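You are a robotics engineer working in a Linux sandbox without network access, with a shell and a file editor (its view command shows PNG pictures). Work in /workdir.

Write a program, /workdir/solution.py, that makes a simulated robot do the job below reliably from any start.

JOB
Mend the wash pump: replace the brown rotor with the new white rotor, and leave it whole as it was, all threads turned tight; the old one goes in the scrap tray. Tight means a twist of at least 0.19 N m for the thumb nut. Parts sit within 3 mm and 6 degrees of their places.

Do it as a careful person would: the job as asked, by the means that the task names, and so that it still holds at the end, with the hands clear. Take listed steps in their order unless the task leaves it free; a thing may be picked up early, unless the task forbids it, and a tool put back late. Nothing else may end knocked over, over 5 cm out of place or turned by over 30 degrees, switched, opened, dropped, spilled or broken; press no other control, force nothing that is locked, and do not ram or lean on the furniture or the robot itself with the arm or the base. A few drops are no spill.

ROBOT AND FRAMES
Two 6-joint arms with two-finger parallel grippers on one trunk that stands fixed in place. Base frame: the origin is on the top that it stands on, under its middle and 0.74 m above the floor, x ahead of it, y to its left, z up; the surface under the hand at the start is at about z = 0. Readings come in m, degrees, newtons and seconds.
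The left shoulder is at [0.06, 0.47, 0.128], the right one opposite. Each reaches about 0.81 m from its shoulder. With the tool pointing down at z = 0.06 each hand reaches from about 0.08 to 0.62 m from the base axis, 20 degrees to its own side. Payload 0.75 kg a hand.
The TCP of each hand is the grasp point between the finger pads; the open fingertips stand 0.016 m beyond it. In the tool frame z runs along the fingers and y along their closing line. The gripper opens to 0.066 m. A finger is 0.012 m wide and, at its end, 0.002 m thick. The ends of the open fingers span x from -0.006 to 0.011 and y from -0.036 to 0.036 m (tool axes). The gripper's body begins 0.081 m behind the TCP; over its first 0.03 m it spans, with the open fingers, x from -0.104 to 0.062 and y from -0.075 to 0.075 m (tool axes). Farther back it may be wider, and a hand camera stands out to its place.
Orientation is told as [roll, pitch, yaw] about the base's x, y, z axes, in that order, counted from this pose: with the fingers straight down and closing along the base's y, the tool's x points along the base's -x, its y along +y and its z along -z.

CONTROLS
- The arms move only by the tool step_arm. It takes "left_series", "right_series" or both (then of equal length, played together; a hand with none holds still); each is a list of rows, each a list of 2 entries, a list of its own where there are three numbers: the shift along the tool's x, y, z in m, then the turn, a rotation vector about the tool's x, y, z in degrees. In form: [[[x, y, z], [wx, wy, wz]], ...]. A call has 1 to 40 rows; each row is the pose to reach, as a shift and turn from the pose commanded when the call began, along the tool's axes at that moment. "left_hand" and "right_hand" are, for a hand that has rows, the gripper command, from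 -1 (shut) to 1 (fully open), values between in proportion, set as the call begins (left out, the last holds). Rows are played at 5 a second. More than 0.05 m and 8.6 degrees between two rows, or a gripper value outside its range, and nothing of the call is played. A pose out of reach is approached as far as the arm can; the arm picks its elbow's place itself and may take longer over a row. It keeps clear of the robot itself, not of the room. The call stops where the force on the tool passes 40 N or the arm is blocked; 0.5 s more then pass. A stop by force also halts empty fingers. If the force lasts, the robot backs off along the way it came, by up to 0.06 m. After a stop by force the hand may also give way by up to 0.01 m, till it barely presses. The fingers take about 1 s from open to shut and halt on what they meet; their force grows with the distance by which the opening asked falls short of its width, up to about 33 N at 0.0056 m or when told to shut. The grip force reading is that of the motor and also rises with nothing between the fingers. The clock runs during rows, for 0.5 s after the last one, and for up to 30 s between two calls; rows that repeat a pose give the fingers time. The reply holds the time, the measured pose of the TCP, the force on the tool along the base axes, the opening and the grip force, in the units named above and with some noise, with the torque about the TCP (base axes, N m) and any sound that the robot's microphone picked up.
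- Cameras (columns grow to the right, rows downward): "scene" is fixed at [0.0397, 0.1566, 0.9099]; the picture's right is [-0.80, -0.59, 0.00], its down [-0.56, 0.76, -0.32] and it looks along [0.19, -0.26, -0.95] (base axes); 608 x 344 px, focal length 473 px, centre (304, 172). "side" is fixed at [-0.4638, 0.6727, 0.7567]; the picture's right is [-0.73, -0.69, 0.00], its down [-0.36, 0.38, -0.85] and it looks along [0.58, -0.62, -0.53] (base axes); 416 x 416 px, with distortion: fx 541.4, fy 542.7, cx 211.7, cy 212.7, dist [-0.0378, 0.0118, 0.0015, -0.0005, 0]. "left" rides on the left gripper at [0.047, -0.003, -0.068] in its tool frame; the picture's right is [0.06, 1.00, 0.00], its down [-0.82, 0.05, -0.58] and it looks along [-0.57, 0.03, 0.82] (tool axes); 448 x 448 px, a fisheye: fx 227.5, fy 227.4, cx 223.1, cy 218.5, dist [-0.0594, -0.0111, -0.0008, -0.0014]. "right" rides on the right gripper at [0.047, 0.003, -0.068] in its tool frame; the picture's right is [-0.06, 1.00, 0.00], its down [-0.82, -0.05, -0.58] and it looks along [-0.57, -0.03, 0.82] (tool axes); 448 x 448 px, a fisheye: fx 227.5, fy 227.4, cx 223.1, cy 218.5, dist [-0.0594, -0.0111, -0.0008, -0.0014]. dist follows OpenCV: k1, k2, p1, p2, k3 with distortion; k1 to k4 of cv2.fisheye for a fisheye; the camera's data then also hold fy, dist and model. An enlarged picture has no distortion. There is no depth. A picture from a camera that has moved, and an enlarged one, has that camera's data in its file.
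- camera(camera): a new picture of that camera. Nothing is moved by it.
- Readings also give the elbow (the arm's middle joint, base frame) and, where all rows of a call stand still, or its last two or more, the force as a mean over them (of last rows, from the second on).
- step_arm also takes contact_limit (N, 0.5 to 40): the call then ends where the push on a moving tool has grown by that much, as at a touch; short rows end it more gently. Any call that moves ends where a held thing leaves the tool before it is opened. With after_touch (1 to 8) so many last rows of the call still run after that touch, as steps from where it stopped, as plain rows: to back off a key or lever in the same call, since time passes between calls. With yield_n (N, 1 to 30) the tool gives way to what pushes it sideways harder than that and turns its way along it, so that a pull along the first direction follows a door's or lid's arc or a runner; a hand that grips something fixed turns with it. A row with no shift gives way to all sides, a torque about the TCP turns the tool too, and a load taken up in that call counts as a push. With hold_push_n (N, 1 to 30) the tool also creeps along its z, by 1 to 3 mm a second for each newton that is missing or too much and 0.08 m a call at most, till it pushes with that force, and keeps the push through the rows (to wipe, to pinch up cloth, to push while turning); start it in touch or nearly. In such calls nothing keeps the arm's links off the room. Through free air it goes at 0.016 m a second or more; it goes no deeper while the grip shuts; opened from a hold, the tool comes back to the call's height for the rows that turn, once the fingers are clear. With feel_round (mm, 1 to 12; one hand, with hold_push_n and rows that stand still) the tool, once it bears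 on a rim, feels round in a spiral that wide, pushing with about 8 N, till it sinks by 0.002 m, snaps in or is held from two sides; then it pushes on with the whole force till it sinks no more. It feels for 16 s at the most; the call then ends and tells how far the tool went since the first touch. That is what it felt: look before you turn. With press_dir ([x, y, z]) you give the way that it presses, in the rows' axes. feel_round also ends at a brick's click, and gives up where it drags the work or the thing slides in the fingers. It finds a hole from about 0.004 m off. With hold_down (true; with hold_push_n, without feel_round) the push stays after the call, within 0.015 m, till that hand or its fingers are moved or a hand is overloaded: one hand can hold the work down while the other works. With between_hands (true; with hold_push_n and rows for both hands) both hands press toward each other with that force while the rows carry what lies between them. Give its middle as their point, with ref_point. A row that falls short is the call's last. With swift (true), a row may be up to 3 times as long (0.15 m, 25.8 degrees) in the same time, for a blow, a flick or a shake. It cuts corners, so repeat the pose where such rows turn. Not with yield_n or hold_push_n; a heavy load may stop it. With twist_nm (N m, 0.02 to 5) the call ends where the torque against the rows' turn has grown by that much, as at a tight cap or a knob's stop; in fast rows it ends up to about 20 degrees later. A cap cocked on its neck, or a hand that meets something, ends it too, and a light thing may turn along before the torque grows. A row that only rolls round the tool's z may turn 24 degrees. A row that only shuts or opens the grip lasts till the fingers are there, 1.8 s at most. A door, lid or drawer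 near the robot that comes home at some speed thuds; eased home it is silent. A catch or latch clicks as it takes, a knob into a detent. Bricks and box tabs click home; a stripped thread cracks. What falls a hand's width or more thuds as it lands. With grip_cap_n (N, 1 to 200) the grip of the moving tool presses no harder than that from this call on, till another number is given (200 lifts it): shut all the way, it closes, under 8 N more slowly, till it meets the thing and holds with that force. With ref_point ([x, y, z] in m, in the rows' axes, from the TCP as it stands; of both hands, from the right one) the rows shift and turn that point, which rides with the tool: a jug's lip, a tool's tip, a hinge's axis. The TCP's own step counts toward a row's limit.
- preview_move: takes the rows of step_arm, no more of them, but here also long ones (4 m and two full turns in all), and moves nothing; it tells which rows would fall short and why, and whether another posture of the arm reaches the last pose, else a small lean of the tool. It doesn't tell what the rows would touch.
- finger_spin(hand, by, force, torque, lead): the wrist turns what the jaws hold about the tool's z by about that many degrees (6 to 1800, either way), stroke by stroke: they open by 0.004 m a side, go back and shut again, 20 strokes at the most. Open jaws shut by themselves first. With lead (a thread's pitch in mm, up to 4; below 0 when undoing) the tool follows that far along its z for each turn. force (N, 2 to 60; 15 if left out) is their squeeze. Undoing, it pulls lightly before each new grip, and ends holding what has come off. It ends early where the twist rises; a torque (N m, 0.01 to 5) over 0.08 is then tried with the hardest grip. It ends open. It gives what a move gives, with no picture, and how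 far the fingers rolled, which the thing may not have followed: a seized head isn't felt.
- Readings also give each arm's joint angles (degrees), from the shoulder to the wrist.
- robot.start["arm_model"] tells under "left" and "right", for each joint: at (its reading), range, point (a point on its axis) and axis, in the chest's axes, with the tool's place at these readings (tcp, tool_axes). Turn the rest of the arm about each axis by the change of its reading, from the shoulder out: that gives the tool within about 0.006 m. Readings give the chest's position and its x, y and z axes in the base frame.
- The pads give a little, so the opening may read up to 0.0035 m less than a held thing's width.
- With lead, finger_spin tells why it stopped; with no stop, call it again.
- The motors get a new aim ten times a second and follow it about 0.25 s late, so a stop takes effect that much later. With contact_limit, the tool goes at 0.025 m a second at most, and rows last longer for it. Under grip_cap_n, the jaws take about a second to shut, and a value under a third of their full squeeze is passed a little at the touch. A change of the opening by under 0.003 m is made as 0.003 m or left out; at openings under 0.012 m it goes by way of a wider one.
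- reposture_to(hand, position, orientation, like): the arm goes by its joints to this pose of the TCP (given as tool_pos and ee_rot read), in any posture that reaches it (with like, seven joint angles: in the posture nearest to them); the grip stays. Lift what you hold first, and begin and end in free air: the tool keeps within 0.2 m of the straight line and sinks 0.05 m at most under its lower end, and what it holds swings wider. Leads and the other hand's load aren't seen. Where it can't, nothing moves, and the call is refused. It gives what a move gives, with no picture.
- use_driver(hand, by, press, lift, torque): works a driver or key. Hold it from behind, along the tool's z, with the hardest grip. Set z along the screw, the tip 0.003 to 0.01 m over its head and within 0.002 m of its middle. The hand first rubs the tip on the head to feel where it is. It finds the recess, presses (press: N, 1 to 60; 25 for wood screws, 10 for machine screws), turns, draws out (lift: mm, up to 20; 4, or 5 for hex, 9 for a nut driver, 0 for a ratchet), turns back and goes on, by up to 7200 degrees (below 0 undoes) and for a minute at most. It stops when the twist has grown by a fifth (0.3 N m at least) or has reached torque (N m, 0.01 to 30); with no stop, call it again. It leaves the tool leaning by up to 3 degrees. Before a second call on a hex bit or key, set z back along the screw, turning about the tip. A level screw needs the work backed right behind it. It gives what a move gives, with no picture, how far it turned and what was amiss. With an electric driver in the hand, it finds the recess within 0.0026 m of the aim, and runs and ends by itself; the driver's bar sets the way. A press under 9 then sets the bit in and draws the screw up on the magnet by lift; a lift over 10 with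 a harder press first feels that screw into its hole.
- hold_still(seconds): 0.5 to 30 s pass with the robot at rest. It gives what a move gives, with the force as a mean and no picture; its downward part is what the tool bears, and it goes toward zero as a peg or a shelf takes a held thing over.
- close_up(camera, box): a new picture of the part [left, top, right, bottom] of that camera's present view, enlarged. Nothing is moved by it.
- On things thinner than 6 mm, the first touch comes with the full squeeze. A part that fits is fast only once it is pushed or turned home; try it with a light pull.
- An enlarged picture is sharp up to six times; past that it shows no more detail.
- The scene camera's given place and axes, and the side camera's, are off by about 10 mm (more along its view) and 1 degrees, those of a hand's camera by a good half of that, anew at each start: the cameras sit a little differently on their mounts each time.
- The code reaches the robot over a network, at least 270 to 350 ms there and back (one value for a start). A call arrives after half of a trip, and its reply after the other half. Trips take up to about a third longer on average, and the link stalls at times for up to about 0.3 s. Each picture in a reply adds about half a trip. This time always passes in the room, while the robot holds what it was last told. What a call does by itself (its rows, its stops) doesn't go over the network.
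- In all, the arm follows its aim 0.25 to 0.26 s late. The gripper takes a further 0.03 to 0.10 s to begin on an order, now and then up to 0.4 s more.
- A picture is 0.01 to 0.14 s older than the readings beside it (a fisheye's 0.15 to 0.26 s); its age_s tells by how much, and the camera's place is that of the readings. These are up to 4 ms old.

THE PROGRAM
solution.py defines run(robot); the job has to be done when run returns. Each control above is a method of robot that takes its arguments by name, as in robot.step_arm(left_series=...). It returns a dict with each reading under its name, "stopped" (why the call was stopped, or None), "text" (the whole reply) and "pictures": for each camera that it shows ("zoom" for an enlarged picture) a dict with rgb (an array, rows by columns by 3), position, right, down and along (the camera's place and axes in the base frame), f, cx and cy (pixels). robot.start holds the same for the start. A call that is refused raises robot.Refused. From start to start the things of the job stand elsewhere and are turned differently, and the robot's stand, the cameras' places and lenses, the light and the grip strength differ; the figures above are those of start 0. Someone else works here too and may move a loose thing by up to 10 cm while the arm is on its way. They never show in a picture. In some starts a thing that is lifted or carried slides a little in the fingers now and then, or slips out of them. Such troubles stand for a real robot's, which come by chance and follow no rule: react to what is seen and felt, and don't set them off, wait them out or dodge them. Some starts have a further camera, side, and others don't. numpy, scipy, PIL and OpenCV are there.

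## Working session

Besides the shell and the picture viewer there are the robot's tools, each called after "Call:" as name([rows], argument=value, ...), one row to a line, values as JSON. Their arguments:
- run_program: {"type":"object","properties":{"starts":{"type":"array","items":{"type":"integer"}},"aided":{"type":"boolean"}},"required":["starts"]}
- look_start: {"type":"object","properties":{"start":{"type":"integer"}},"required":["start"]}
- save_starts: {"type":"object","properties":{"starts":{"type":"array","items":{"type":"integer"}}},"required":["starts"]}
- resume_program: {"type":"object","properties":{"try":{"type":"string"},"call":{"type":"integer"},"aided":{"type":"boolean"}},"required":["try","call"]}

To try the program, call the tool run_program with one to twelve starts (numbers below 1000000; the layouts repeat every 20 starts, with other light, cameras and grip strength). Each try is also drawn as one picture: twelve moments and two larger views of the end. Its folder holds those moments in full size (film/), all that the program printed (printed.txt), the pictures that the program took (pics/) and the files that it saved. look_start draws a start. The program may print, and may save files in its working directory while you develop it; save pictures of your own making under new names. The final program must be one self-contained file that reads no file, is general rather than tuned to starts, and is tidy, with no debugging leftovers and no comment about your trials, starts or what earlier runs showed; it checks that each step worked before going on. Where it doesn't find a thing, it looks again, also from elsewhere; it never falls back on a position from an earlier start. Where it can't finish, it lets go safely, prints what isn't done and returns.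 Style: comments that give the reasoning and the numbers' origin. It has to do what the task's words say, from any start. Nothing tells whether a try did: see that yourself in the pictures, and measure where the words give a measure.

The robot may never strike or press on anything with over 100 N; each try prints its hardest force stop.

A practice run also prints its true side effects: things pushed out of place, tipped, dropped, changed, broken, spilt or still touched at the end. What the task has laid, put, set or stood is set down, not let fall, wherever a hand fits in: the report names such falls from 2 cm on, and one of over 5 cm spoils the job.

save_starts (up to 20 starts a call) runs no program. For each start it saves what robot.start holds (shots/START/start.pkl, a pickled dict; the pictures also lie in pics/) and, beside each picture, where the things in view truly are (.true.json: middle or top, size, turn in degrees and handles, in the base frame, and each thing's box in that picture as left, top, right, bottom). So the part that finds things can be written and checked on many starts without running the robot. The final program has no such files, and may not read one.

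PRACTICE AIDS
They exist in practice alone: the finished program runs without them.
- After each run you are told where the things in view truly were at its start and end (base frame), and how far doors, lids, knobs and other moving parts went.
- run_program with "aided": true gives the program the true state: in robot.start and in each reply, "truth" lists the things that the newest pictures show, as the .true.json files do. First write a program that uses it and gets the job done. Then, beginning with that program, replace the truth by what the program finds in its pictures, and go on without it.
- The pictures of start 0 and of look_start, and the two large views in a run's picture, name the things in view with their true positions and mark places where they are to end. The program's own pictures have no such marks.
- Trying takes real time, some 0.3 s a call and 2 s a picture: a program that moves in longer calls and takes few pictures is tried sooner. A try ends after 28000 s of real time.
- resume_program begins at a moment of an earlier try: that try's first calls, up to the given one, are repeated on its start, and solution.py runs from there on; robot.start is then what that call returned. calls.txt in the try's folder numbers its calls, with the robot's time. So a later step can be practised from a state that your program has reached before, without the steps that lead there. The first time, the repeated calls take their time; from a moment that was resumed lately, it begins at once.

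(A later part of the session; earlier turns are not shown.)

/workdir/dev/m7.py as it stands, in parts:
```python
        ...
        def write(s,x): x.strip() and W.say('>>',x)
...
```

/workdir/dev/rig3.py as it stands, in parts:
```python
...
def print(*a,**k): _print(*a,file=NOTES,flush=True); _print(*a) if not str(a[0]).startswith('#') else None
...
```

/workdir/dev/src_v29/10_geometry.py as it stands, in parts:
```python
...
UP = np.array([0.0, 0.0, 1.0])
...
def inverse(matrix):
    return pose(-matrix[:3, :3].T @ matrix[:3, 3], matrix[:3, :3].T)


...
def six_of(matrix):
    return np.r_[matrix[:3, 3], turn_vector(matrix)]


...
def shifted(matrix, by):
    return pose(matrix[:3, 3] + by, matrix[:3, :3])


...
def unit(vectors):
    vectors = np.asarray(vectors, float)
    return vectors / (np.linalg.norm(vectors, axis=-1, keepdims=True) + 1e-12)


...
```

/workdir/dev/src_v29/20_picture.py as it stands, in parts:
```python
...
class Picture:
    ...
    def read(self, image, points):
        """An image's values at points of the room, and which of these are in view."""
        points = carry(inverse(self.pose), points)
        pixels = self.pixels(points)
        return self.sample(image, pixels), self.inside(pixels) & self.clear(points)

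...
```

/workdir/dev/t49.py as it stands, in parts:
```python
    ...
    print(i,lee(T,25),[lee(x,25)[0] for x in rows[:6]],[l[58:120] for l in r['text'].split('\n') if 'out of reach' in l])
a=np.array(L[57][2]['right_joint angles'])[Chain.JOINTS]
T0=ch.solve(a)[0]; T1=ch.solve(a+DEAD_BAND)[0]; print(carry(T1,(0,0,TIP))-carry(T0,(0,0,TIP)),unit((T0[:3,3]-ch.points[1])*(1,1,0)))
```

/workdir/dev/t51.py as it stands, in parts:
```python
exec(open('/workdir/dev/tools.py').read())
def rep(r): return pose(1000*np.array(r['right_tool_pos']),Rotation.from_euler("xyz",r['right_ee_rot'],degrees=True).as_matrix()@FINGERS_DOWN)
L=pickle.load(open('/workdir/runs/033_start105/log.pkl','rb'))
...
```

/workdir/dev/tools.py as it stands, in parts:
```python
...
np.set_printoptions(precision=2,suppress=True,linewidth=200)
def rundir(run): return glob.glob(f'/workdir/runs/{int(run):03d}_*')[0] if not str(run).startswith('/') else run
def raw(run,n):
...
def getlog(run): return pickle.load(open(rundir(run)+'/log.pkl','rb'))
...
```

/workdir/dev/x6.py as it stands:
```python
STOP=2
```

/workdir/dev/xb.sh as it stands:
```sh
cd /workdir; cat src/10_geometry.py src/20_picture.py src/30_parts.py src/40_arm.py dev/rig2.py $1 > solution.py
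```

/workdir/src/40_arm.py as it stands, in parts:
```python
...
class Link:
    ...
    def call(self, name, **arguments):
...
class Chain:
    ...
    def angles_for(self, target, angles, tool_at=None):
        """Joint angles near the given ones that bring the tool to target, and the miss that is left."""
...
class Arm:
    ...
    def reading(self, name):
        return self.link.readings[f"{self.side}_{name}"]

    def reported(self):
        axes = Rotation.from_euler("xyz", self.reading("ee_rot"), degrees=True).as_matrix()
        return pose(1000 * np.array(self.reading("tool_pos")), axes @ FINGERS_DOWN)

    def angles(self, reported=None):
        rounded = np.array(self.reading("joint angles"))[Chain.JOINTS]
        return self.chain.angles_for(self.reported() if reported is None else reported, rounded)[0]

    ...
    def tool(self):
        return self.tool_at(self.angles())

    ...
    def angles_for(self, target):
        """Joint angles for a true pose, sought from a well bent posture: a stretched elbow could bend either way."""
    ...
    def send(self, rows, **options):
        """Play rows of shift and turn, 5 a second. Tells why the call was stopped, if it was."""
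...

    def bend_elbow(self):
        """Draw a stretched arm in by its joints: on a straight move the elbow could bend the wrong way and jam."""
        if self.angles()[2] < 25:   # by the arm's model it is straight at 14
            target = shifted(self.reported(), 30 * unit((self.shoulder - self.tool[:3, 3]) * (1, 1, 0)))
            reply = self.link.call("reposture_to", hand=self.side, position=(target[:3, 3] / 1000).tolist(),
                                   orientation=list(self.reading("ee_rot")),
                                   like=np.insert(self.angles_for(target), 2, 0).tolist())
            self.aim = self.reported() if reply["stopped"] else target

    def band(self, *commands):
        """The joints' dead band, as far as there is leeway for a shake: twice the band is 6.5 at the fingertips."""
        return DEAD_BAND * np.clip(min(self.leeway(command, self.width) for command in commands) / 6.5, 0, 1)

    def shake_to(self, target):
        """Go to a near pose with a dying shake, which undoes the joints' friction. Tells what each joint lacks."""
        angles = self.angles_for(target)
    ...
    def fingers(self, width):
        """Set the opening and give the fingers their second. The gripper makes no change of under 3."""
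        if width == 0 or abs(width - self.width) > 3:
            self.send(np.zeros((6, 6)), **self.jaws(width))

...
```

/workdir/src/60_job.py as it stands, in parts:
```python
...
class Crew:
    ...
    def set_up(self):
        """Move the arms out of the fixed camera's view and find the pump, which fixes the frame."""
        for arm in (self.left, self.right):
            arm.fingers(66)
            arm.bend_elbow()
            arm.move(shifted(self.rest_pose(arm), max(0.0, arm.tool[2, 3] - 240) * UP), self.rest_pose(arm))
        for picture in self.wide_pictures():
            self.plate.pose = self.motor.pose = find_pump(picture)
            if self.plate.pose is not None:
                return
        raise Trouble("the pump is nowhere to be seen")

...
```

```bash
cd /workdir; cat > /tmp/q.py <<'E'
import sys; sys.path.insert(0,'dev')
from tools import *
for r in ('042_start142','042_start14'):
    log=getlog('/workdir/runs/'+r)
    for i,e in enumerate(log[:7]):
        rep=e[2]
        args={k:v for k,v in (e[1] or {}).items() if 'series' not in k}
        print(r,i,e[0],args)
        print('    ',rep.get('right_tool_pos'),rep.get('right_ee_rot'),rep.get('right_joint angles'),rep.get('left_joint angles'),rep.get('stopped'))
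        if e[0]=='reposture_to': print('    TEXT',rep['text'][:700].replace('\n',' | '))
E
python /tmp/q.py
```

```text
042_start142 0 start {}
     [0.3517, -0.0331, 0.2163] [-1.8, 1.2, 0.5] [56.3, 50.8, 0.0, 10.4, 0.1, 121.0, 55.7] [16.3, 0.2, 0.0, 79.9, -0.1, 101.0, 16.2] None
042_start142 1 step_arm {}
     [0.3527, -0.0315, 0.2097] [-2.2, 1.5, 0.5] [56.3, 53.0, 0.0, 7.4, 0.1, 122.3, 55.7] [0.1, -22.2, 0.0, 109.9, 0.0, 92.2, 0.4] None
042_start142 2 reposture_to {'hand': 'right', 'position': [0.33605768114329815, -0.05646063346695878, 0.2097], 'orientation': [-2.2, 1.5, 0.5], 'like': [56.29120365020448, 32.9156955770026, 0.0, 45.21026779710751, 0.04164175171475141, 104.5656507439016, 55.72670861956655]}
     [0.348, -0.0387, 0.2139] [-3.2, 2.2, 0.5] [56.3, 55.1, 0.0, 2.1, 0.1, 126.7, 55.7] [0.1, -22.2, 0.0, 110.0, 0.0, 92.2, 0.3] None
    TEXT clock: 4.6 | left_tool_pos: [0.3016, 0.4695, 0.2403] | left_ee_rot: [0.0, -0.1, 0.3] | left_contact_force: [3.5, -0.6, 2.0] | left_torque: [0.01, 0.07, 0.06] | left_width: 0.066 | left_grip_force: 0.0 | left_joint angles: [0.1, -22.2, 0.0, 110.0, 0.0, 92.2, 0.3] | left_elbow: [0.0022, 0.47, 0.4279] | right_tool_pos: [0.348, -0.0387, 0.2139] | right_ee_rot: [-3.2, 2.2, 0.5] | right_contact_force: [4.8, 6.8, 6.2] | right_torque: [0.1, -0.04, 0.05] | right_width: 0.066 | right_grip_force: 0.0 | right_joint angles: [56.3, 55.1, 0.0, 2.1, 0.1, 126.7, 55.7] | right_elbow: [0.216, -0.237, 0.251] | chest position: [0.0002, -0.0002, 0.128] | chest axes: [[1.0, 0.0, 0.0], [0.0, 1.0, 0.0], [0.0, 0.0, 1.0]]
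042_start142 3 step_arm {}
     [0.4846, -0.1832, 0.2514] [0.0, -0.7, -0.1] [34.2, 51.1, 0.0, 1.9, -0.5, 126.5, 34.0] [0.1, -22.3, 0.0, 110.1, 0.0, 92.0, 0.3] stopped in row 20 (right hand): the arm was blocked; the commanded pose is now the measured one
042_start142 4 step_arm {}
     [0.4832, -0.1842, 0.2528] [-0.1, -0.5, -0.1] [34.2, 50.8, 0.0, 2.1, -0.5, 126.8, 34.0] [0.1, -22.3, 0.0, 110.1, 0.0, 92.0, 0.3] None
042_start142 5 reposture_to {'hand': 'right', 'position': [0.4583473483497953, -0.20100314571601316, 0.2528], 'orientation': [-0.1, -0.5, -0.1], 'like': [34.20521546077531, 27.712938339803525, 0.0, 45.50387330929422, -0.3533341375634819, 106.46620973522754, 34.158595219715416]}
     [0.462, -0.1986, 0.2407] [-0.8, 0.5, -0.1] [34.2, 29.4, 0.0, 45.1, -0.4, 106.5, 34.1] [0.1, -22.3, 0.0, 110.1, 0.0, 92.0, 0.3] None
    TEXT clock: 13.7 | left_tool_pos: [0.3018, 0.4693, 0.2398] | left_ee_rot: [0.0, -0.2, 0.3] | left_contact_force: [1.4, -0.3, 0.0] | left_torque: [0.04, 0.09, 0.02] | left_width: 0.066 | left_grip_force: 0.0 | left_joint angles: [0.1, -22.3, 0.0, 110.1, 0.0, 92.0, 0.3] | left_elbow: [0.0009, 0.47, 0.4278] | right_tool_pos: [0.462, -0.1986, 0.2407] | right_ee_rot: [-0.8, 0.5, -0.1] | right_contact_force: [7.7, 5.9, 2.8] | right_torque: [0.04, 0.0, -0.01] | right_width: 0.066 | right_grip_force: 0.0 | right_joint angles: [34.2, 29.4, 0.0, 45.1, -0.4, 106.5, 34.1] | right_elbow: [0.2251, -0.3581, 0.3601] | chest position: [0.0002, -0.0002, 0.128] | chest axes: [[1.0, 0.0, 0.0], [0.0, 1.0, 0.0], [0.0, 0.0, 1.0]] | stops so far: 1
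042_start142 6 step_arm {}
     [0.3017, -0.4686, 0.2353] [-0.2, 0.9, -0.2] [0.5, -21.6, 0.0, 110.4, -0.2, 92.1, 0.7] [0.1, -22.3, 0.0, 110.2, 0.0, 92.0, 0.3] None
042_start14 0 start {}
     [0.3503, -0.0384, 0.2272] [-1.1, 0.8, 0.4] [56.1, 45.3, 0.0, 19.0, 0.1, 117.2, 55.6] [49.0, -0.9, 0.0, 77.4, 0.1, 104.6, 48.8] None
042_start14 1 step_arm {}
     [0.3502, -0.0384, 0.2273] [-1.2, 0.8, 0.5] [56.1, 45.4, 0.0, 18.7, 0.1, 117.4, 55.6] [-0.4, -22.1, 0.0, 110.2, 0.4, 92.3, -0.4] None
042_start14 2 reposture_to {'hand': 'right', 'position': [0.33345664850559753, -0.06329297452565458, 0.2273], 'orientation': [-1.2, 0.8, 0.5], 'like': [56.078640166556795, 30.537222959895676, 0.0, 45.80700208492729, 0.023563523831742306, 105.1193138998213, 55.526052059448105]}
     [0.3343, -0.0628, 0.2072] [-3.4, 2.3, 0.4] [56.0, 32.3, 0.0, 46.8, 0.0, 105.0, 55.5] [-0.4, -22.1, 0.0, 110.3, 0.4, 92.3, -0.4] None
    TEXT clock: 5.3 | left_tool_pos: [0.3005, 0.4703, 0.2384] | left_ee_rot: [-0.4, 0.4, 0.1] | left_contact_force: [5.2, 0.2, 2.7] | left_torque: [0.01, 0.08, -0.01] | left_width: 0.066 | left_grip_force: 0.0 | left_joint angles: [-0.4, -22.1, 0.0, 110.3, 0.4, 92.3, -0.4] | left_elbow: [0.0021, 0.47, 0.4281] | right_tool_pos: [0.3343, -0.0628, 0.2072] | right_ee_rot: [-3.4, 2.3, 0.4] | right_contact_force: [3.9, 7.6, 1.6] | right_torque: [-0.08, 0.01, -0.01] | right_width: 0.066 | right_grip_force: 0.1 | right_joint angles: [56.0, 32.3, 0.0, 46.8, 0.0, 105.0, 55.5] | right_elbow: [0.1781, -0.2948, 0.3502] | chest position: [-0.0001, -0.0, 0.128] | chest axes: [[1.0, 0.0, 0.0], [0.0, 1.0, 0.0], [0.0, 0.0, 1.0]]
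042_start14 3 step_arm {}
     [0.3003, -0.4701, 0.2379] [-0.3, 0.8, 0.0] [0.3, -21.9, 0.0, 110.2, -0.3, 92.6, 0.2] [-0.4, -22.2, 0.0, 110.4, 0.5, 92.3, -0.4] None
042_start14 4 camera {'camera': 'scene'}
     None None None None None
042_start14 5 camera {'camera': 'scene'}
     None None None None None
042_start14 6 step_arm {}
     [0.2998, -0.4703, 0.2376] [-0.3, 0.9, 0.0] [0.2, -22.0, 0.0, 110.3, -0.3, 92.6, 0.2] [-0.5, -22.2, 0.0, 110.4, 0.5, 92.3, -0.4] None
```

```bash
cd /workdir; python - <<'E'
p='src/40_arm.py'
s=open(p).read()
old=s[s.index("    def bend_elbow(self):"):s.index("    def band(self, *commands):")]
new='''    def bend_elbow(self):
        """Draw a stretched arm in by its joints: on a straight move the elbow could bend the wrong way and jam.

        The elbow is straight at about 12, and bent the wrong way it draws the hand in by only a few millimetres.
        """
        for _ in range(3):
            if self.angles()[2] > 25:
                return
            target = shifted(self.reported(), 60 * unit((self.shoulder - self.tool[:3, 3]) * (1, 1, 0)) + 15 * UP)
            reply = self.link.call("reposture_to", hand=self.side, position=(target[:3, 3] / 1000).tolist(),
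                                   orientation=list(self.reading("ee_rot")),
                                   like=np.insert(self.angles_for(target), 2, 0).tolist())
            self.aim = self.reported() if reply["stopped"] else target

'''
s=s.replace(old,new)
open(p,'w').write(s)
E
sh dev/b.sh dev/x6.py
```

```text
(no output)
```

Call:
run_program(starts=[142,14])

```text
start 142: the program ran to its end; ended at 72 s after 33 calls; force stops 0; side effects: none; picture: runs/043_start142/film.png
truly, at the start (base frame, m): pump motor middle [0.156, 0.08, 0.055], turned -90.0 degrees; white rotor middle [0.076, 0.204, 0.023], turned -120.0 degrees; pump housing middle [0.186, 0.08, 0.086], turned -90.0 degrees; thumb nut middle [0.17, 0.132, 0.097], turned -90.0 degrees; thumb nut middle [0.17, 0.028, 0.097], turned -90.0 degrees; brown rotor middle [0.17, 0.08, 0.055], turned -90.0 degrees; scrap top [0.23, -0.181, 0.004], turned -82.0 degrees; leaflet middle [0.456, -0.013, 0.133], turned -83.0 degrees; scrap tray middle [0.23, -0.181, 0.015], turned -82.0 degrees
truly, at the end (base frame, m): pump motor middle [0.156, 0.08, 0.055], turned -90.0 degrees; white rotor middle [0.076, 0.204, 0.023], turned -120.0 degrees; pump housing middle [0.186, 0.08, 0.086], turned -90.0 degrees; thumb nut middle [0.17, 0.132, 0.097], turned -90.0 degrees; thumb nut middle [0.17, 0.028, 0.097], turned -90.0 degrees; brown rotor middle [0.17, 0.08, 0.055], turned -90.0 degrees; scrap top [0.23, -0.181, 0.004], turned -82.0 degrees; scrap tray middle [0.23, -0.181, 0.015], turned -82.0 degrees; leaflet middle [0.456, -0.013, 0.133], turned -83.0 degrees
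the right arm was stopped: stopped in row 18 (right hand): the arm was blocked; the commanded pose is now the measured one; trying again
The pump is mended; twist on the nuts: 0.00 N m and 0.00 N m
real 68 cpu 16

start 14: the program ran to its end; ended at 65 s after 31 calls; force stops 0; side effects: none; picture: runs/043_start14/film.png
truly, at the start (base frame, m): pump motor middle [0.256, 0.13, 0.055], turned -90.0 degrees; white rotor middle [0.102, -0.04, 0.023], turned -34.0 degrees; diffuser ring middle [0.27, 0.13, 0.071], turned -90.0 degrees; pump housing middle [0.286, 0.13, 0.086], turned -90.0 degrees; thumb nut middle [0.27, 0.182, 0.097], turned -90.0 degrees; thumb nut middle [0.27, 0.078, 0.097], turned -90.0 degrees; brown rotor middle [0.27, 0.13, 0.055], turned -90.0 degrees; scrap top [0.364, -0.123, 0.004], turned -101.0 degrees; scrap tray middle [0.364, -0.123, 0.015], turned -101.0 degrees; leaflet middle [0.608, 0.014, 0.133], turned -80.0 degrees
truly, at the end (base frame, m): pump motor middle [0.256, 0.13, 0.055], turned -90.0 degrees; white rotor middle [0.102, -0.04, 0.023], turned -34.0 degrees; diffuser ring middle [0.27, 0.13, 0.071], turned -90.0 degrees; pump housing middle [0.286, 0.13, 0.086], turned -90.0 degrees; thumb nut middle [0.27, 0.182, 0.097], turned -90.0 degrees; thumb nut middle [0.27, 0.078, 0.097], turned -90.0 degrees; brown rotor middle [0.27, 0.13, 0.055], turned -90.0 degrees; scrap top [0.364, -0.123, 0.004], turned -101.0 degrees; scrap tray middle [0.364, -0.123, 0.015], turned -101.0 degrees
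The pump is mended; twist on the nuts: 0.00 N m and 0.00 N m
real 64 cpu 16
```

```bash
cd /workdir; sed -i 's/042_/043_/g; s/log\[:7\]/log[:8]/' /tmp/q.py; python /tmp/q.py | grep -v TEXT | cut -c1-330
```

```text
043_start142 0 start {}
     [0.3517, -0.0331, 0.2163] [-1.8, 1.2, 0.5] [56.3, 50.8, 0.0, 10.4, 0.1, 121.0, 55.7] [16.3, 0.2, 0.0, 79.9, -0.1, 101.0, 16.2] None
043_start142 1 step_arm {}
     [0.3527, -0.0315, 0.2097] [-2.2, 1.5, 0.5] [56.3, 53.0, 0.0, 7.4, 0.1, 122.3, 55.7] [-0.2, -22.1, 0.0, 109.7, 0.4, 92.6, -0.2] None
043_start142 2 reposture_to {'hand': 'right', 'position': [0.3194153622865963, -0.08142126693391756, 0.22469999999999998], 'orientation': [-2.2, 1.5, 0.5], 'like': [56.290227594350924, 24.984919765726566, 0.0, 55.53062737359104, 0.041152627366786425, 102.17592457909767, 55.72384472027435]}
     [0.347, -0.0401, 0.2241] [-2.3, 1.6, 0.5] [56.3, 54.0, 0.0, 2.1, 0.1, 126.7, 55.7] [-0.2, -22.1, 0.0, 109.7, 0.4, 92.6, -0.2] None
043_start142 3 reposture_to {'hand': 'right', 'position': [0.31371271901277437, -0.09001950444943811, 0.2391], 'orientation': [-2.3, 1.6, 0.5], 'like': [56.275511992429905, 23.0845207796645, 0.0, 55.77724572747601, 0.06786681110108145, 103.9686871409621, 55.712944382036824]}
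     [0.347, -0.0401, 0.2242] [-2.3, 1.6, 0.5] [56.3, 54.0, 0.0, 2.1, 0.1, 126.7, 55.7] [-0.2, -22.1, 0.0, 109.8, 0.4, 92.5, -0.2] None
043_start142 4 reposture_to {'hand': 'right', 'position': [0.3137127113654493, -0.09001949935005459, 0.23920000000000002], 'orientation': [-2.3, 1.6, 0.5], 'like': [56.27551311952381, 23.089687646528578, 0.0, 55.749586811121446, 0.0678738093421205, 103.99117875150117, 55.7129739547242]}
     [0.347, -0.0401, 0.2242] [-2.2, 1.6, 0.5] [56.3, 54.0, 0.0, 2.1, 0.1, 126.7, 55.7] [-0.2, -22.1, 0.0, 109.8, 0.4, 92.5, -0.2] None
043_start142 5 step_arm {}
     [0.4286, -0.1172, 0.2559] [0.6, -0.8, -0.1] [43.8, 50.9, 0.0, 1.1, -0.1, 127.0, 43.8] [-0.2, -22.2, 0.0, 109.9, 0.4, 92.4, -0.2] stopped in row 18 (right hand): the arm was blocked; the commanded pose is now the measured one
043_start142 6 step_arm {}
     [0.4286, -0.1172, 0.2558] [0.6, -0.8, -0.1] [43.8, 50.9, 0.0, 1.2, -0.2, 127.0, 43.8] [-0.2, -22.2, 0.0, 109.9, 0.4, 92.4, -0.2] None
043_start142 7 reposture_to {'hand': 'right', 'position': [0.3852776063367217, -0.15871108535420306, 0.27080000000000004], 'orientation': [0.6, -0.8, -0.1], 'like': [43.81830186493705, 19.841614067817158, 0.0, 54.58998706620989, -0.09430705911486441, 104.61223570747792, 43.843240516216184]}
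     [0.3858, -0.157, 0.2617] [0.1, -0.3, -0.1] [43.9, 20.2, 0.0, 55.8, -0.1, 103.7, 44.0] [-0.2, -22.2, 0.0, 109.9, 0.5, 92.3, -0.2] None
043_start14 0 start {}
     [0.3503, -0.0384, 0.2272] [-1.1, 0.8, 0.4] [56.1, 45.3, 0.0, 19.0, 0.1, 117.2, 55.6] [49.0, -0.9, 0.0, 77.4, 0.1, 104.6, 48.8] None
043_start14 1 step_arm {}
     [0.3502, -0.0384, 0.2273] [-1.2, 0.8, 0.5] [56.1, 45.4, 0.0, 18.7, 0.1, 117.4, 55.6] [-0.6, -22.0, 0.0, 110.0, 0.6, 92.4, -0.5] None
043_start14 2 reposture_to {'hand': 'right', 'position': [0.3167132970111951, -0.08818594905130914, 0.24230000000000002], 'orientation': [-1.2, 0.8, 0.5], 'like': [56.07861637093661, 22.869773639722204, 0.0, 55.459038911825594, 0.023275253463193795, 103.13621271783764, 55.52518565708149]}
     [0.3182, -0.0876, 0.224] [-3.4, 2.3, 0.4] [56.0, 24.7, 0.0, 56.2, 0.0, 103.2, 55.4] [-0.6, -22.0, 0.0, 110.1, 0.6, 92.4, -0.5] None
043_start14 3 step_arm {}
     [0.3, -0.4689, 0.2374] [-0.3, 0.9, -0.1] [0.5, -21.9, 0.0, 110.2, -0.2, 92.6, 0.5] [-0.7, -22.1, 0.0, 110.2, 0.6, 92.4, -0.5] None
043_start14 4 camera {'camera': 'scene'}
     None None None None None
043_start14 5 camera {'camera': 'scene'}
     None None None None None
043_start14 6 step_arm {}
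     [0.2993, -0.4692, 0.2369] [-0.3, 1.0, -0.1] [0.4, -22.0, 0.0, 110.5, -0.2, 92.6, 0.5] [-0.7, -22.1, 0.0, 110.3, 0.7, 92.3, -0.5] None
043_start14 7 close_up {'camera': 'right', 'box': [114, 88, 329, 311]}
     None None None None None
```

```bash
cd /workdir; cat > /tmp/q2.py <<'E'
import sys; sys.path.insert(0,'dev')
from tools import *
log=getlog('/workdir/runs/043_start142')
for i in (1,2,3,5,7):
    rep=log[i][2]
    print(i,log[i][0],[l for l in rep['text'].split('\n') if not l.startswith('left') and not l.startswith('chest')])
    print([k for k in rep.keys() if not k.startswith('left') and not k.startswith('right')])
print(log[0][2]['arm_model']['right'])
E
python /tmp/q2.py; cat runs/043_start142/calls.txt | head -9; grep -n "def attempt" -A32 src/*.py | head -60; grep -n "^def run" -A40 src/70_mend.py
```

```text
1 step_arm ['clock: 2.8', 'right_tool_pos: [0.3527, -0.0315, 0.2097]', 'right_ee_rot: [-2.2, 1.5, 0.5]', 'right_contact_force: [-0.3, -2.3, -3.2]', 'right_torque: [-0.01, -0.02, -0.03]', 'right_width: 0.066', 'right_grip_force: 0.1', 'right_joint angles: [56.3, 53.0, 0.0, 7.4, 0.1, 122.3, 55.7]', 'right_elbow: [0.213, -0.241, 0.2613]']
['stopped', 'text', 'clock', 'chest position', 'chest axes', 'pictures', 'real']
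2 reposture_to ['clock: 4.8', 'right_tool_pos: [0.347, -0.0401, 0.2241]', 'right_ee_rot: [-2.3, 1.6, 0.5]', 'right_contact_force: [4.9, 5.4, 6.6]', 'right_torque: [0.04, -0.07, -0.01]', 'right_width: 0.066', 'right_grip_force: 0.0', 'right_joint angles: [56.3, 54.0, 0.0, 2.1, 0.1, 126.7, 55.7]', 'right_elbow: [0.214, -0.2391, 0.2561]']
['stopped', 'text', 'clock', 'chest position', 'chest axes', 'pictures', 'real']
3 reposture_to ['clock: 5.9', 'right_tool_pos: [0.347, -0.0401, 0.2242]', 'right_ee_rot: [-2.3, 1.6, 0.5]', 'right_contact_force: [3.6, 6.1, 4.7]', 'right_torque: [0.04, -0.05, 0.0]', 'right_width: 0.066', 'right_grip_force: 0.1', 'right_joint angles: [56.3, 54.0, 0.0, 2.1, 0.1, 126.7, 55.7]', 'right_elbow: [0.214, -0.2391, 0.2561]']
['stopped', 'text', 'clock', 'chest position', 'chest axes', 'pictures', 'real']
5 step_arm ['clock: 12.1', 'right_tool_pos: [0.4286, -0.1172, 0.2559]', 'right_ee_rot: [0.6, -0.8, -0.1]', 'right_contact_force: [-3.4, -4.2, -3.5]', 'right_mean force: [-5.92, -5.82, -8.4]', 'right_torque: [0.02, 0.1, 0.03]', 'right_width: 0.066', 'right_grip_force: 0.1', 'right_joint angles: [43.8, 50.9, 0.0, 1.1, -0.1, 127.0, 43.8]', 'right_elbow: [0.2549, -0.2831, 0.271]', "right joints allow a turn about the tool's z of: [0.0, 0.0]", 'stops so far: 1', 'stopped in row 18 (right hand): the arm was blocked; the commanded pose is now the measured one']
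['stopped', 'text', 'clock', 'chest position', 'chest axes', 'stops so far', 'stopped in row 18 (right hand)', 'pictures', 'real']
7 reposture_to ['clock: 15.9', 'right_tool_pos: [0.3858, -0.157, 0.2617]', 'right_ee_rot: [0.1, -0.3, -0.1]', 'right_contact_force: [-2.1, -0.9, -0.6]', 'right_torque: [0.01, -0.02, -0.01]', 'right_width: 0.066', 'right_grip_force: 0.0', 'right_joint angles: [43.9, 20.2, 0.0, 55.8, -0.1, 103.7, 44.0]', 'right_elbow: [0.175, -0.3588, 0.389]', 'stops so far: 1']
['stopped', 'text', 'clock', 'chest position', 'chest axes', 'stops so far', 'pictures', 'real']
{'at': [56.27, 50.81, 0.0, 10.38, 0.05, 121.02, 55.72], 'range': [[-175.0, 175.0], [-104.0, 70.0], [0.0, 0.0], [2.0, 178.0], [-175.0, 175.0], [-105.0, 126.0], [-175.0, 175.0]], 'point': [[0.06, -0.47, -0.048], [0.06, -0.47, 0.0], [0.06, -0.47, 0.0], [0.21, -0.2453, 0.1434], [0.3073, -0.0996, 0.2398], [0.356, -0.0267, 0.288], [0.3537, -0.03, 0.1833]], 'axis': [[0.0, 0.0, 1.0], [-0.8317, 0.5553, 0.0], [0.0, 0.0, 0.0], [-0.8317, 0.5553, 0.0], [0.4865, 0.7287, 0.4819], [-0.8319, 0.5549, 0.0008], [-0.022, -0.0316, -0.9993]], 'slides': [False, False, False, False, False, False, False], 'tcp': [0.3516, -0.033, 0.0884], 'tool_axes': [[-0.9997, -0.0089, 0.0215], [-0.0096, 0.9995, -0.0314], [-0.0212, -0.0316, -0.9993]]}
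1 2.8 s step_arm
2 4.8 s reposture_to
3 5.9 s reposture_to
4 7.0 s reposture_to
5 12.1 s step_arm
6 13.7 s step_arm
7 15.9 s reposture_to
8 20.0 s step_arm
9 20.4 s camera
648:def run(robot):
649-    repair = Repair(robot)
650-    steps = repair.steps()
651-    try:
652-        while steps:
653-            repair.persist(steps[0][1])
654-            steps.pop(0)
655-    except TROUBLES as trouble:
656-        print(f"Stopped, since {trouble}. Not done: {', '.join(name for name, _ in steps)}.")
657-        with suppress(*TROUBLES):
658-            repair.persist(repair.leave, troubled=True)
659-    else:
660-        print("The pump is mended; twist on the nuts:", " and ".join(f"{nut.twist:.2f} N m" for nut in repair.nuts))
```

```bash
cd /workdir; cp src/40_arm.py /tmp/40_keep.py; python - <<'E'
p='src/40_arm.py'
s=open(p).read()
old=s[s.index("    def bend_elbow(self):"):s.index("    def band(self, *commands):")]
new='''    def bend_elbow(self):
        """Draw a stretched arm in gently: the elbow, straight at about 12, could bend the wrong way and meet its stop.

        If it does, only a move by the joints brings it back to its proper side.
        """
        if self.angles()[2] > 25:
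            return
        target = shifted(self.aim, 60 * unit((self.shoulder - self.tool[:3, 3]) * (1, 1, 0)) + 15 * UP)
        self.send(np.linspace(0, 1, 16)[1:, None] * six_of(inverse(self.aim) @ target), contact_limit=2)
        if self.angles()[2] < 25:
            reply = self.link.call("reposture_to", hand=self.side, position=(target[:3, 3] / 1000).tolist(),
                                   orientation=list(self.reading("ee_rot")),
                                   like=np.insert(self.angles_for(target), 2, 0).tolist())
            self.aim = self.reported() if reply["stopped"] else target

'''
s=s.replace(old,new)
open(p,'w').write(s)
E
sh dev/b.sh dev/x6.py
```

```text
(no output)
```

Call:
run_program(starts=[142,14])

```text
start 142: the program ran to its end; ended at 73 s after 34 calls; force stops 0; side effects: none; picture: runs/044_start142/film.png
truly, at the start (base frame, m): pump motor middle [0.156, 0.08, 0.055], turned -90.0 degrees; white rotor middle [0.076, 0.204, 0.023], turned -120.0 degrees; pump housing middle [0.186, 0.08, 0.086], turned -90.0 degrees; thumb nut middle [0.17, 0.132, 0.097], turned -90.0 degrees; thumb nut middle [0.17, 0.028, 0.097], turned -90.0 degrees; brown rotor middle [0.17, 0.08, 0.055], turned -90.0 degrees; scrap top [0.23, -0.181, 0.004], turned -82.0 degrees; leaflet middle [0.456, -0.013, 0.133], turned -83.0 degrees; scrap tray middle [0.23, -0.181, 0.015], turned -82.0 degrees
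truly, at the end (base frame, m): pump motor middle [0.156, 0.08, 0.055], turned -90.0 degrees; white rotor middle [0.076, 0.204, 0.023], turned -120.0 degrees; pump housing middle [0.186, 0.08, 0.086], turned -90.0 degrees; thumb nut middle [0.17, 0.132, 0.097], turned -90.0 degrees; thumb nut middle [0.17, 0.028, 0.097], turned -90.0 degrees; brown rotor middle [0.17, 0.08, 0.055], turned -90.0 degrees; scrap top [0.23, -0.181, 0.004], turned -82.0 degrees; scrap tray middle [0.23, -0.181, 0.015], turned -82.0 degrees; leaflet middle [0.456, -0.013, 0.133], turned -83.0 degrees
the right arm was stopped: stopped in row 18 (right hand): the arm was blocked; the commanded pose is now the measured one; trying again
The pump is mended; twist on the nuts: 0.00 N m and 0.00 N m
real 66 cpu 16

start 14: the program ran to its end; ended at 65 s after 32 calls; force stops 0; side effects: none; picture: runs/044_start14/film.png
truly, at the start (base frame, m): pump motor middle [0.256, 0.13, 0.055], turned -90.0 degrees; white rotor middle [0.102, -0.04, 0.023], turned -34.0 degrees; diffuser ring middle [0.27, 0.13, 0.071], turned -90.0 degrees; pump housing middle [0.286, 0.13, 0.086], turned -90.0 degrees; thumb nut middle [0.27, 0.182, 0.097], turned -90.0 degrees; thumb nut middle [0.27, 0.078, 0.097], turned -90.0 degrees; brown rotor middle [0.27, 0.13, 0.055], turned -90.0 degrees; scrap top [0.364, -0.123, 0.004], turned -101.0 degrees; scrap tray middle [0.364, -0.123, 0.015], turned -101.0 degrees; leaflet middle [0.608, 0.014, 0.133], turned -80.0 degrees
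truly, at the end (base frame, m): pump motor middle [0.256, 0.13, 0.055], turned -90.0 degrees; white rotor middle [0.102, -0.04, 0.023], turned -34.0 degrees; diffuser ring middle [0.27, 0.13, 0.071], turned -90.0 degrees; pump housing middle [0.286, 0.13, 0.086], turned -90.0 degrees; thumb nut middle [0.27, 0.182, 0.097], turned -90.0 degrees; thumb nut middle [0.27, 0.078, 0.097], turned -90.0 degrees; brown rotor middle [0.27, 0.13, 0.055], turned -90.0 degrees; scrap top [0.364, -0.123, 0.004], turned -101.0 degrees; scrap tray middle [0.364, -0.123, 0.015], turned -101.0 degrees
The pump is mended; twist on the nuts: 0.00 N m and 0.00 N m
real 63 cpu 16
```

```bash
cd /workdir; sed -i 's/043_/044_/g; s/log\[:8\]/log[:6]/' /tmp/q.py; python /tmp/q.py | grep -v TEXT | cut -c1-330
```

```text
044_start142 0 start {}
     [0.3517, -0.0331, 0.2163] [-1.8, 1.2, 0.5] [56.3, 50.8, 0.0, 10.4, 0.1, 121.0, 55.7] [16.3, 0.2, 0.0, 79.9, -0.1, 101.0, 16.2] None
044_start142 1 step_arm {}
     [0.3527, -0.0315, 0.2097] [-2.2, 1.5, 0.5] [56.3, 53.0, 0.0, 7.4, 0.1, 122.3, 55.7] [-0.1, -22.1, 0.0, 109.8, 0.3, 92.3, -0.2] None
044_start142 2 step_arm {'contact_limit': 2}
     [0.3526, -0.0319, 0.2078] [-2.4, 1.6, 0.5] [56.3, 54.0, 0.0, 5.8, 0.1, 123.1, 55.7] [-0.1, -22.1, 0.0, 109.9, 0.3, 92.2, -0.2] stopped in row 3 (right hand): the force on the tool changed by as much as was asked; the commanded pose now lies on the row's line, as far along as the tool got
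044_start142 3 reposture_to {'hand': 'right', 'position': [0.3184153622865963, -0.08302126693391756, 0.23129999999999998], 'orientation': [-2.4, 1.6, 0.5], 'like': [56.29307944901569, 24.33460794894001, 0.0, 55.28153705795264, 0.017924358596608157, 102.57597704802848, 55.73234007615052]}
     [0.3464, -0.0405, 0.2269] [-2.0, 1.4, 0.5] [56.3, 53.6, 0.0, 2.1, 0.1, 126.7, 55.7] [-0.1, -22.1, 0.0, 109.9, 0.3, 92.2, -0.2] None
044_start142 4 step_arm {}
     [0.423, -0.1093, 0.2506] [0.2, -0.4, 0.1] [44.9, 51.5, 0.0, 1.1, -0.1, 127.0, 44.7] [-0.2, -22.1, 0.0, 109.9, 0.4, 92.2, -0.2] stopped in row 18 (right hand): the arm was blocked; the commanded pose is now the measured one
044_start142 5 step_arm {}
     [0.423, -0.1093, 0.2505] [0.2, -0.4, 0.1] [44.9, 51.5, 0.0, 1.2, -0.1, 127.0, 44.7] [-0.2, -22.1, 0.0, 109.9, 0.4, 92.1, -0.2] None
044_start14 0 start {}
     [0.3503, -0.0384, 0.2272] [-1.1, 0.8, 0.4] [56.1, 45.3, 0.0, 19.0, 0.1, 117.2, 55.6] [49.0, -0.9, 0.0, 77.4, 0.1, 104.6, 48.8] None
044_start14 1 step_arm {}
     [0.3502, -0.0384, 0.2273] [-1.2, 0.8, 0.5] [56.1, 45.4, 0.0, 18.7, 0.1, 117.4, 55.6] [-0.6, -22.0, 0.0, 110.0, 0.6, 92.4, -0.5] None
044_start14 2 step_arm {'contact_limit': 2}
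     [0.3502, -0.0384, 0.2287] [-1.1, 0.8, 0.5] [56.1, 45.3, 0.0, 18.6, 0.1, 117.5, 55.6] [-0.6, -22.0, 0.0, 110.1, 0.6, 92.4, -0.5] stopped in row 2 (right hand): the force on the tool changed by as much as was asked; the commanded pose now lies on the row's line, as far along as the tool got
044_start14 3 reposture_to {'hand': 'right', 'position': [0.3168132970111951, -0.08818594905130914, 0.24220000000000003], 'orientation': [-1.1, 0.8, 0.5], 'like': [56.04307453229263, 22.803861623343437, 0.0, 55.581492235605396, 0.08288867950688653, 102.997094454627, 55.602967461461525]}
     [0.3181, -0.0877, 0.2235] [-3.3, 2.3, 0.4] [56.0, 24.6, 0.0, 56.5, 0.0, 103.0, 55.4] [-0.7, -22.0, 0.0, 110.1, 0.6, 92.4, -0.5] None
044_start14 4 step_arm {}
     [0.3029, -0.4716, 0.2362] [-0.3, 0.9, -0.1] [-0.2, -21.3, 0.0, 110.1, -0.3, 92.2, -0.1] [-0.7, -22.0, 0.0, 110.1, 0.6, 92.4, -0.5] None
044_start14 5 camera {'camera': 'scene'}
     None None None None None
```

```bash
cd /workdir; python - <<'E'
p='src/40_arm.py'
s=open(p).read()
old=s[s.index("    def bend_elbow(self):"):s.index("    def band(self, *commands):")]
new='''    def bend_elbow(self):
        """Draw a stretched arm in by its joints: on a straight move the elbow could bend the wrong way and jam."""
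        if self.angles()[2] < 25:   # by the arm's model it is straight at about 12
            target = shifted(self.reported(), 60 * unit((self.shoulder - self.tool[:3, 3]) * (1, 1, 0)) + 15 * UP)
            reply = self.link.call("reposture_to", hand=self.side, position=(target[:3, 3] / 1000).tolist(),
                                   orientation=list(self.reading("ee_rot")),
                                   like=np.insert(self.angles_for(target), 2, 0).tolist())
            self.aim = self.reported() if reply["stopped"] else target

'''
s=s.replace(old,new)
open(p,'w').write(s)
p='src/60_job.py'
s=open(p).read()
s=s.replace('''        for arm in (self.left, self.right):
            arm.fingers(66)
            arm.bend_elbow()
''','''        for arm in (self.left, self.right):
            arm.bend_elbow()
        for arm in (self.left, self.right):
            arm.fingers(66)
''')
open(p,'w').write(s)
E
sh dev/b.sh dev/x6.py; grep -n "def persist" -A28 src/*.py
```

```text
src/70_mend.py:462:    def persist(self, attempt, troubled=False):
src/70_mend.py-463-        """Repeat an attempt till it tells that its aim is reached, or till one trouble keeps coming back."""
src/70_mend.py-464-        troubles = []
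src/70_mend.py-465-        for _ in range(25):
src/70_mend.py-466-            try:
src/70_mend.py-467-                if troubled and self.working:
src/70_mend.py-468-                    self.back_off(self.working)
src/70_mend.py-469-                troubled = False
src/70_mend.py-470-                if attempt():
src/70_mend.py-471-                    return
src/70_mend.py-472-            except TROUBLES as trouble:
src/70_mend.py-473-                troubled = True
src/70_mend.py-474-                troubles.append(str(trouble))
src/70_mend.py-475-                if troubles.count(str(trouble)) > 2 and not isinstance(trouble, Slip):
src/70_mend.py-476-                    raise
src/70_mend.py-477-                print(f"{trouble}; trying again")
src/70_mend.py-478-        raise Trouble("attempt after attempt has failed")
src/70_mend.py-479-
src/70_mend.py-480-    def plan_slide(self, arm, part):
src/70_mend.py-481-        """How to pinch a part however it lies: the tool's pose, the width there, and the way to draw it.
src/70_mend.py-482-
src/70_mend.py-483-        The hand slants in from the open side and goes back 40 that way. The pads are 10 wide, so
src/70_mend.py-484-        they may stop a little short of the part's middle.
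src/70_mend.py-485-        """
src/70_mend.py-486-        best, most, skin = None, -ROOM, carry(part.pose, part.skin())
src/70_mend.py-487-        for short, lean, spin in product((0, 3, 6), (40, 30, 20, -40, -20), SPINS):
src/70_mend.py-488-            axes = turn([0, 0, arm.outward(part.middle) + spin]) @ turn([0, lean, 0]) @ FINGERS_DOWN
src/70_mend.py-489-            girth, out = np.ptp(skin @ axes[:, 1]), -unit(axes[:, 2] * (1, 1, 0))
src/70_mend.py-490-            if girth > 58:   # the fingers could not open round it, nor let go
```

Call:
run_program(starts=[142])

```text
start 142: the program ran to its end; ended at 71 s after 32 calls; force stops 0; side effects: none; picture: runs/045_start142/film.png
truly, at the start (base frame, m): pump motor middle [0.156, 0.08, 0.055], turned -90.0 degrees; white rotor middle [0.076, 0.204, 0.023], turned -120.0 degrees; pump housing middle [0.186, 0.08, 0.086], turned -90.0 degrees; thumb nut middle [0.17, 0.132, 0.097], turned -90.0 degrees; thumb nut middle [0.17, 0.028, 0.097], turned -90.0 degrees; brown rotor middle [0.17, 0.08, 0.055], turned -90.0 degrees; scrap top [0.23, -0.181, 0.004], turned -82.0 degrees; leaflet middle [0.456, -0.013, 0.133], turned -83.0 degrees; scrap tray middle [0.23, -0.181, 0.015], turned -82.0 degrees
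truly, at the end (base frame, m): pump motor middle [0.156, 0.08, 0.055], turned -90.0 degrees; white rotor middle [0.076, 0.204, 0.023], turned -120.0 degrees; pump housing middle [0.186, 0.08, 0.086], turned -90.0 degrees; thumb nut middle [0.17, 0.132, 0.097], turned -90.0 degrees; thumb nut middle [0.17, 0.028, 0.097], turned -90.0 degrees; brown rotor middle [0.17, 0.08, 0.055], turned -90.0 degrees; scrap top [0.23, -0.181, 0.004], turned -82.0 degrees; scrap tray middle [0.23, -0.181, 0.015], turned -82.0 degrees; leaflet middle [0.456, -0.013, 0.133], turned -83.0 degrees
the right arm was stopped: stopped in row 18 (right hand): the arm was blocked; the commanded pose is now the measured one; trying again
The pump is mended; twist on the nuts: 0.00 N m and 0.00 N m
real 55 cpu 17
```

```bash
cd /workdir; sed -i "s/044_/045_/g; s/,'045_start14')/,)/" /tmp/q.py; python /tmp/q.py | grep -v TEXT | cut -c1-330
```

```text
045_start142 0 start {}
     [0.3517, -0.0331, 0.2163] [-1.8, 1.2, 0.5] [56.3, 50.8, 0.0, 10.4, 0.1, 121.0, 55.7] [16.3, 0.2, 0.0, 79.9, -0.1, 101.0, 16.2] None
045_start142 1 reposture_to {'hand': 'right', 'position': [0.3184100823337877, -0.08301774616082735, 0.23129999999999998], 'orientation': [-1.8, 1.2, 0.5], 'like': [56.29384814766539, 24.334607589014976, 0.0, 55.281537632555825, 0.01795443349407805, 102.57597658971571, 55.73311476091573]}
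     [0.3465, -0.0407, 0.2268] [-2.1, 1.4, 0.5] [56.3, 53.7, 0.0, 2.1, 0.1, 126.7, 55.7] [16.3, 0.2, 0.0, 79.9, -0.1, 101.0, 16.2] None
045_start142 2 step_arm {}
     [0.3465, -0.0406, 0.2268] [-2.0, 1.4, 0.5] [56.3, 53.7, 0.0, 2.0, 0.1, 126.7, 55.7] [-0.1, -22.2, 0.0, 109.9, 0.3, 92.2, 0.0] None
045_start142 3 step_arm {}
     [0.4287, -0.1156, 0.2522] [0.0, -0.8, -0.1] [44.1, 51.3, 0.0, 1.1, -0.6, 127.0, 43.7] [-0.1, -22.3, 0.0, 110.0, 0.3, 92.0, 0.0] stopped in row 18 (right hand): the arm was blocked; the commanded pose is now the measured one
045_start142 4 reposture_to {'hand': 'right', 'position': [0.38546536567193995, -0.15720248062939174, 0.2672], 'orientation': [0.0, -0.8, -0.1], 'like': [44.132554195236715, 20.27648784286646, 0.0, 54.627085103796176, -0.5439176629698413, 104.55870038681171, 44.04727977163777]}
     [0.3867, -0.1551, 0.2571] [-0.7, 0.0, 0.1] [44.2, 21.2, 0.0, 55.2, -0.5, 104.1, 43.9] [-0.1, -22.3, 0.0, 110.1, 0.3, 92.0, 0.0] None
045_start142 5 step_arm {}
     [0.3841, -0.1573, 0.2579] [-1.0, 0.3, 0.1] [44.2, 20.8, 0.0, 55.6, -0.5, 104.5, 43.9] [-0.1, -22.3, 0.0, 110.1, 0.3, 92.0, 0.0] None
```

```bash
cd /workdir; awk 'length>120' src/*.py; cat src/*.py > solution.py; python -c "import ast;ast.parse(open('solution.py').read())"; python -m pyflakes solution.py 2>&1 | head; rm -rf dev/src_v30; cp -r src dev/src_v30; diff -r dev/src_v29 src; grep -n "STOP\|TRACE\|open(" solution.py | head; md5sum solution.py
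```

```text
python3.13: No module named pyflakes
diff -r dev/src_v29/40_arm.py src/40_arm.py
160,164c160,162
<         """Joint angles for a true pose."""
<         swung = self.outward(target[:3, 3]) - self.outward(self.chain.home[:3, 3])
<         seed = self.chain.at.copy()
<         seed[0] += swung / self.chain.axes[0, 2]
<         seed[5] += (self.wound(target) - yaw_of(self.chain.home) - swung) / np.sign(self.chain.axes[5, 2])
---
>         """Joint angles for a true pose, sought from a well bent posture: a stretched elbow could bend either way."""
>         bearing, senses = self.outward(target[:3, 3]), np.sign(self.chain.axes[:, 2])
>         seed = np.array([senses[0] * bearing, -5, 90, 0, 95, senses[5] * (self.wound(target) - bearing)])
289a288,296
> 
>     def bend_elbow(self):
>         """Draw a stretched arm in by its joints: on a straight move the elbow could bend the wrong way and jam."""
>         if self.angles()[2] < 25:   # by the arm's model it is straight at about 12
>             target = shifted(self.reported(), 60 * unit((self.shoulder - self.tool[:3, 3]) * (1, 1, 0)) + 15 * UP)
>             reply = self.link.call("reposture_to", hand=self.side, position=(target[:3, 3] / 1000).tolist(),
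>                                    orientation=list(self.reading("ee_rot")),
>                                    like=np.insert(self.angles_for(target), 2, 0).tolist())
>             self.aim = self.reported() if reply["stopped"] else target
diff -r dev/src_v29/60_job.py src/60_job.py
228a229,230
>             arm.bend_elbow()
>         for arm in (self.left, self.right):
356739791bc215149a9cda64d476c294  solution.py
```

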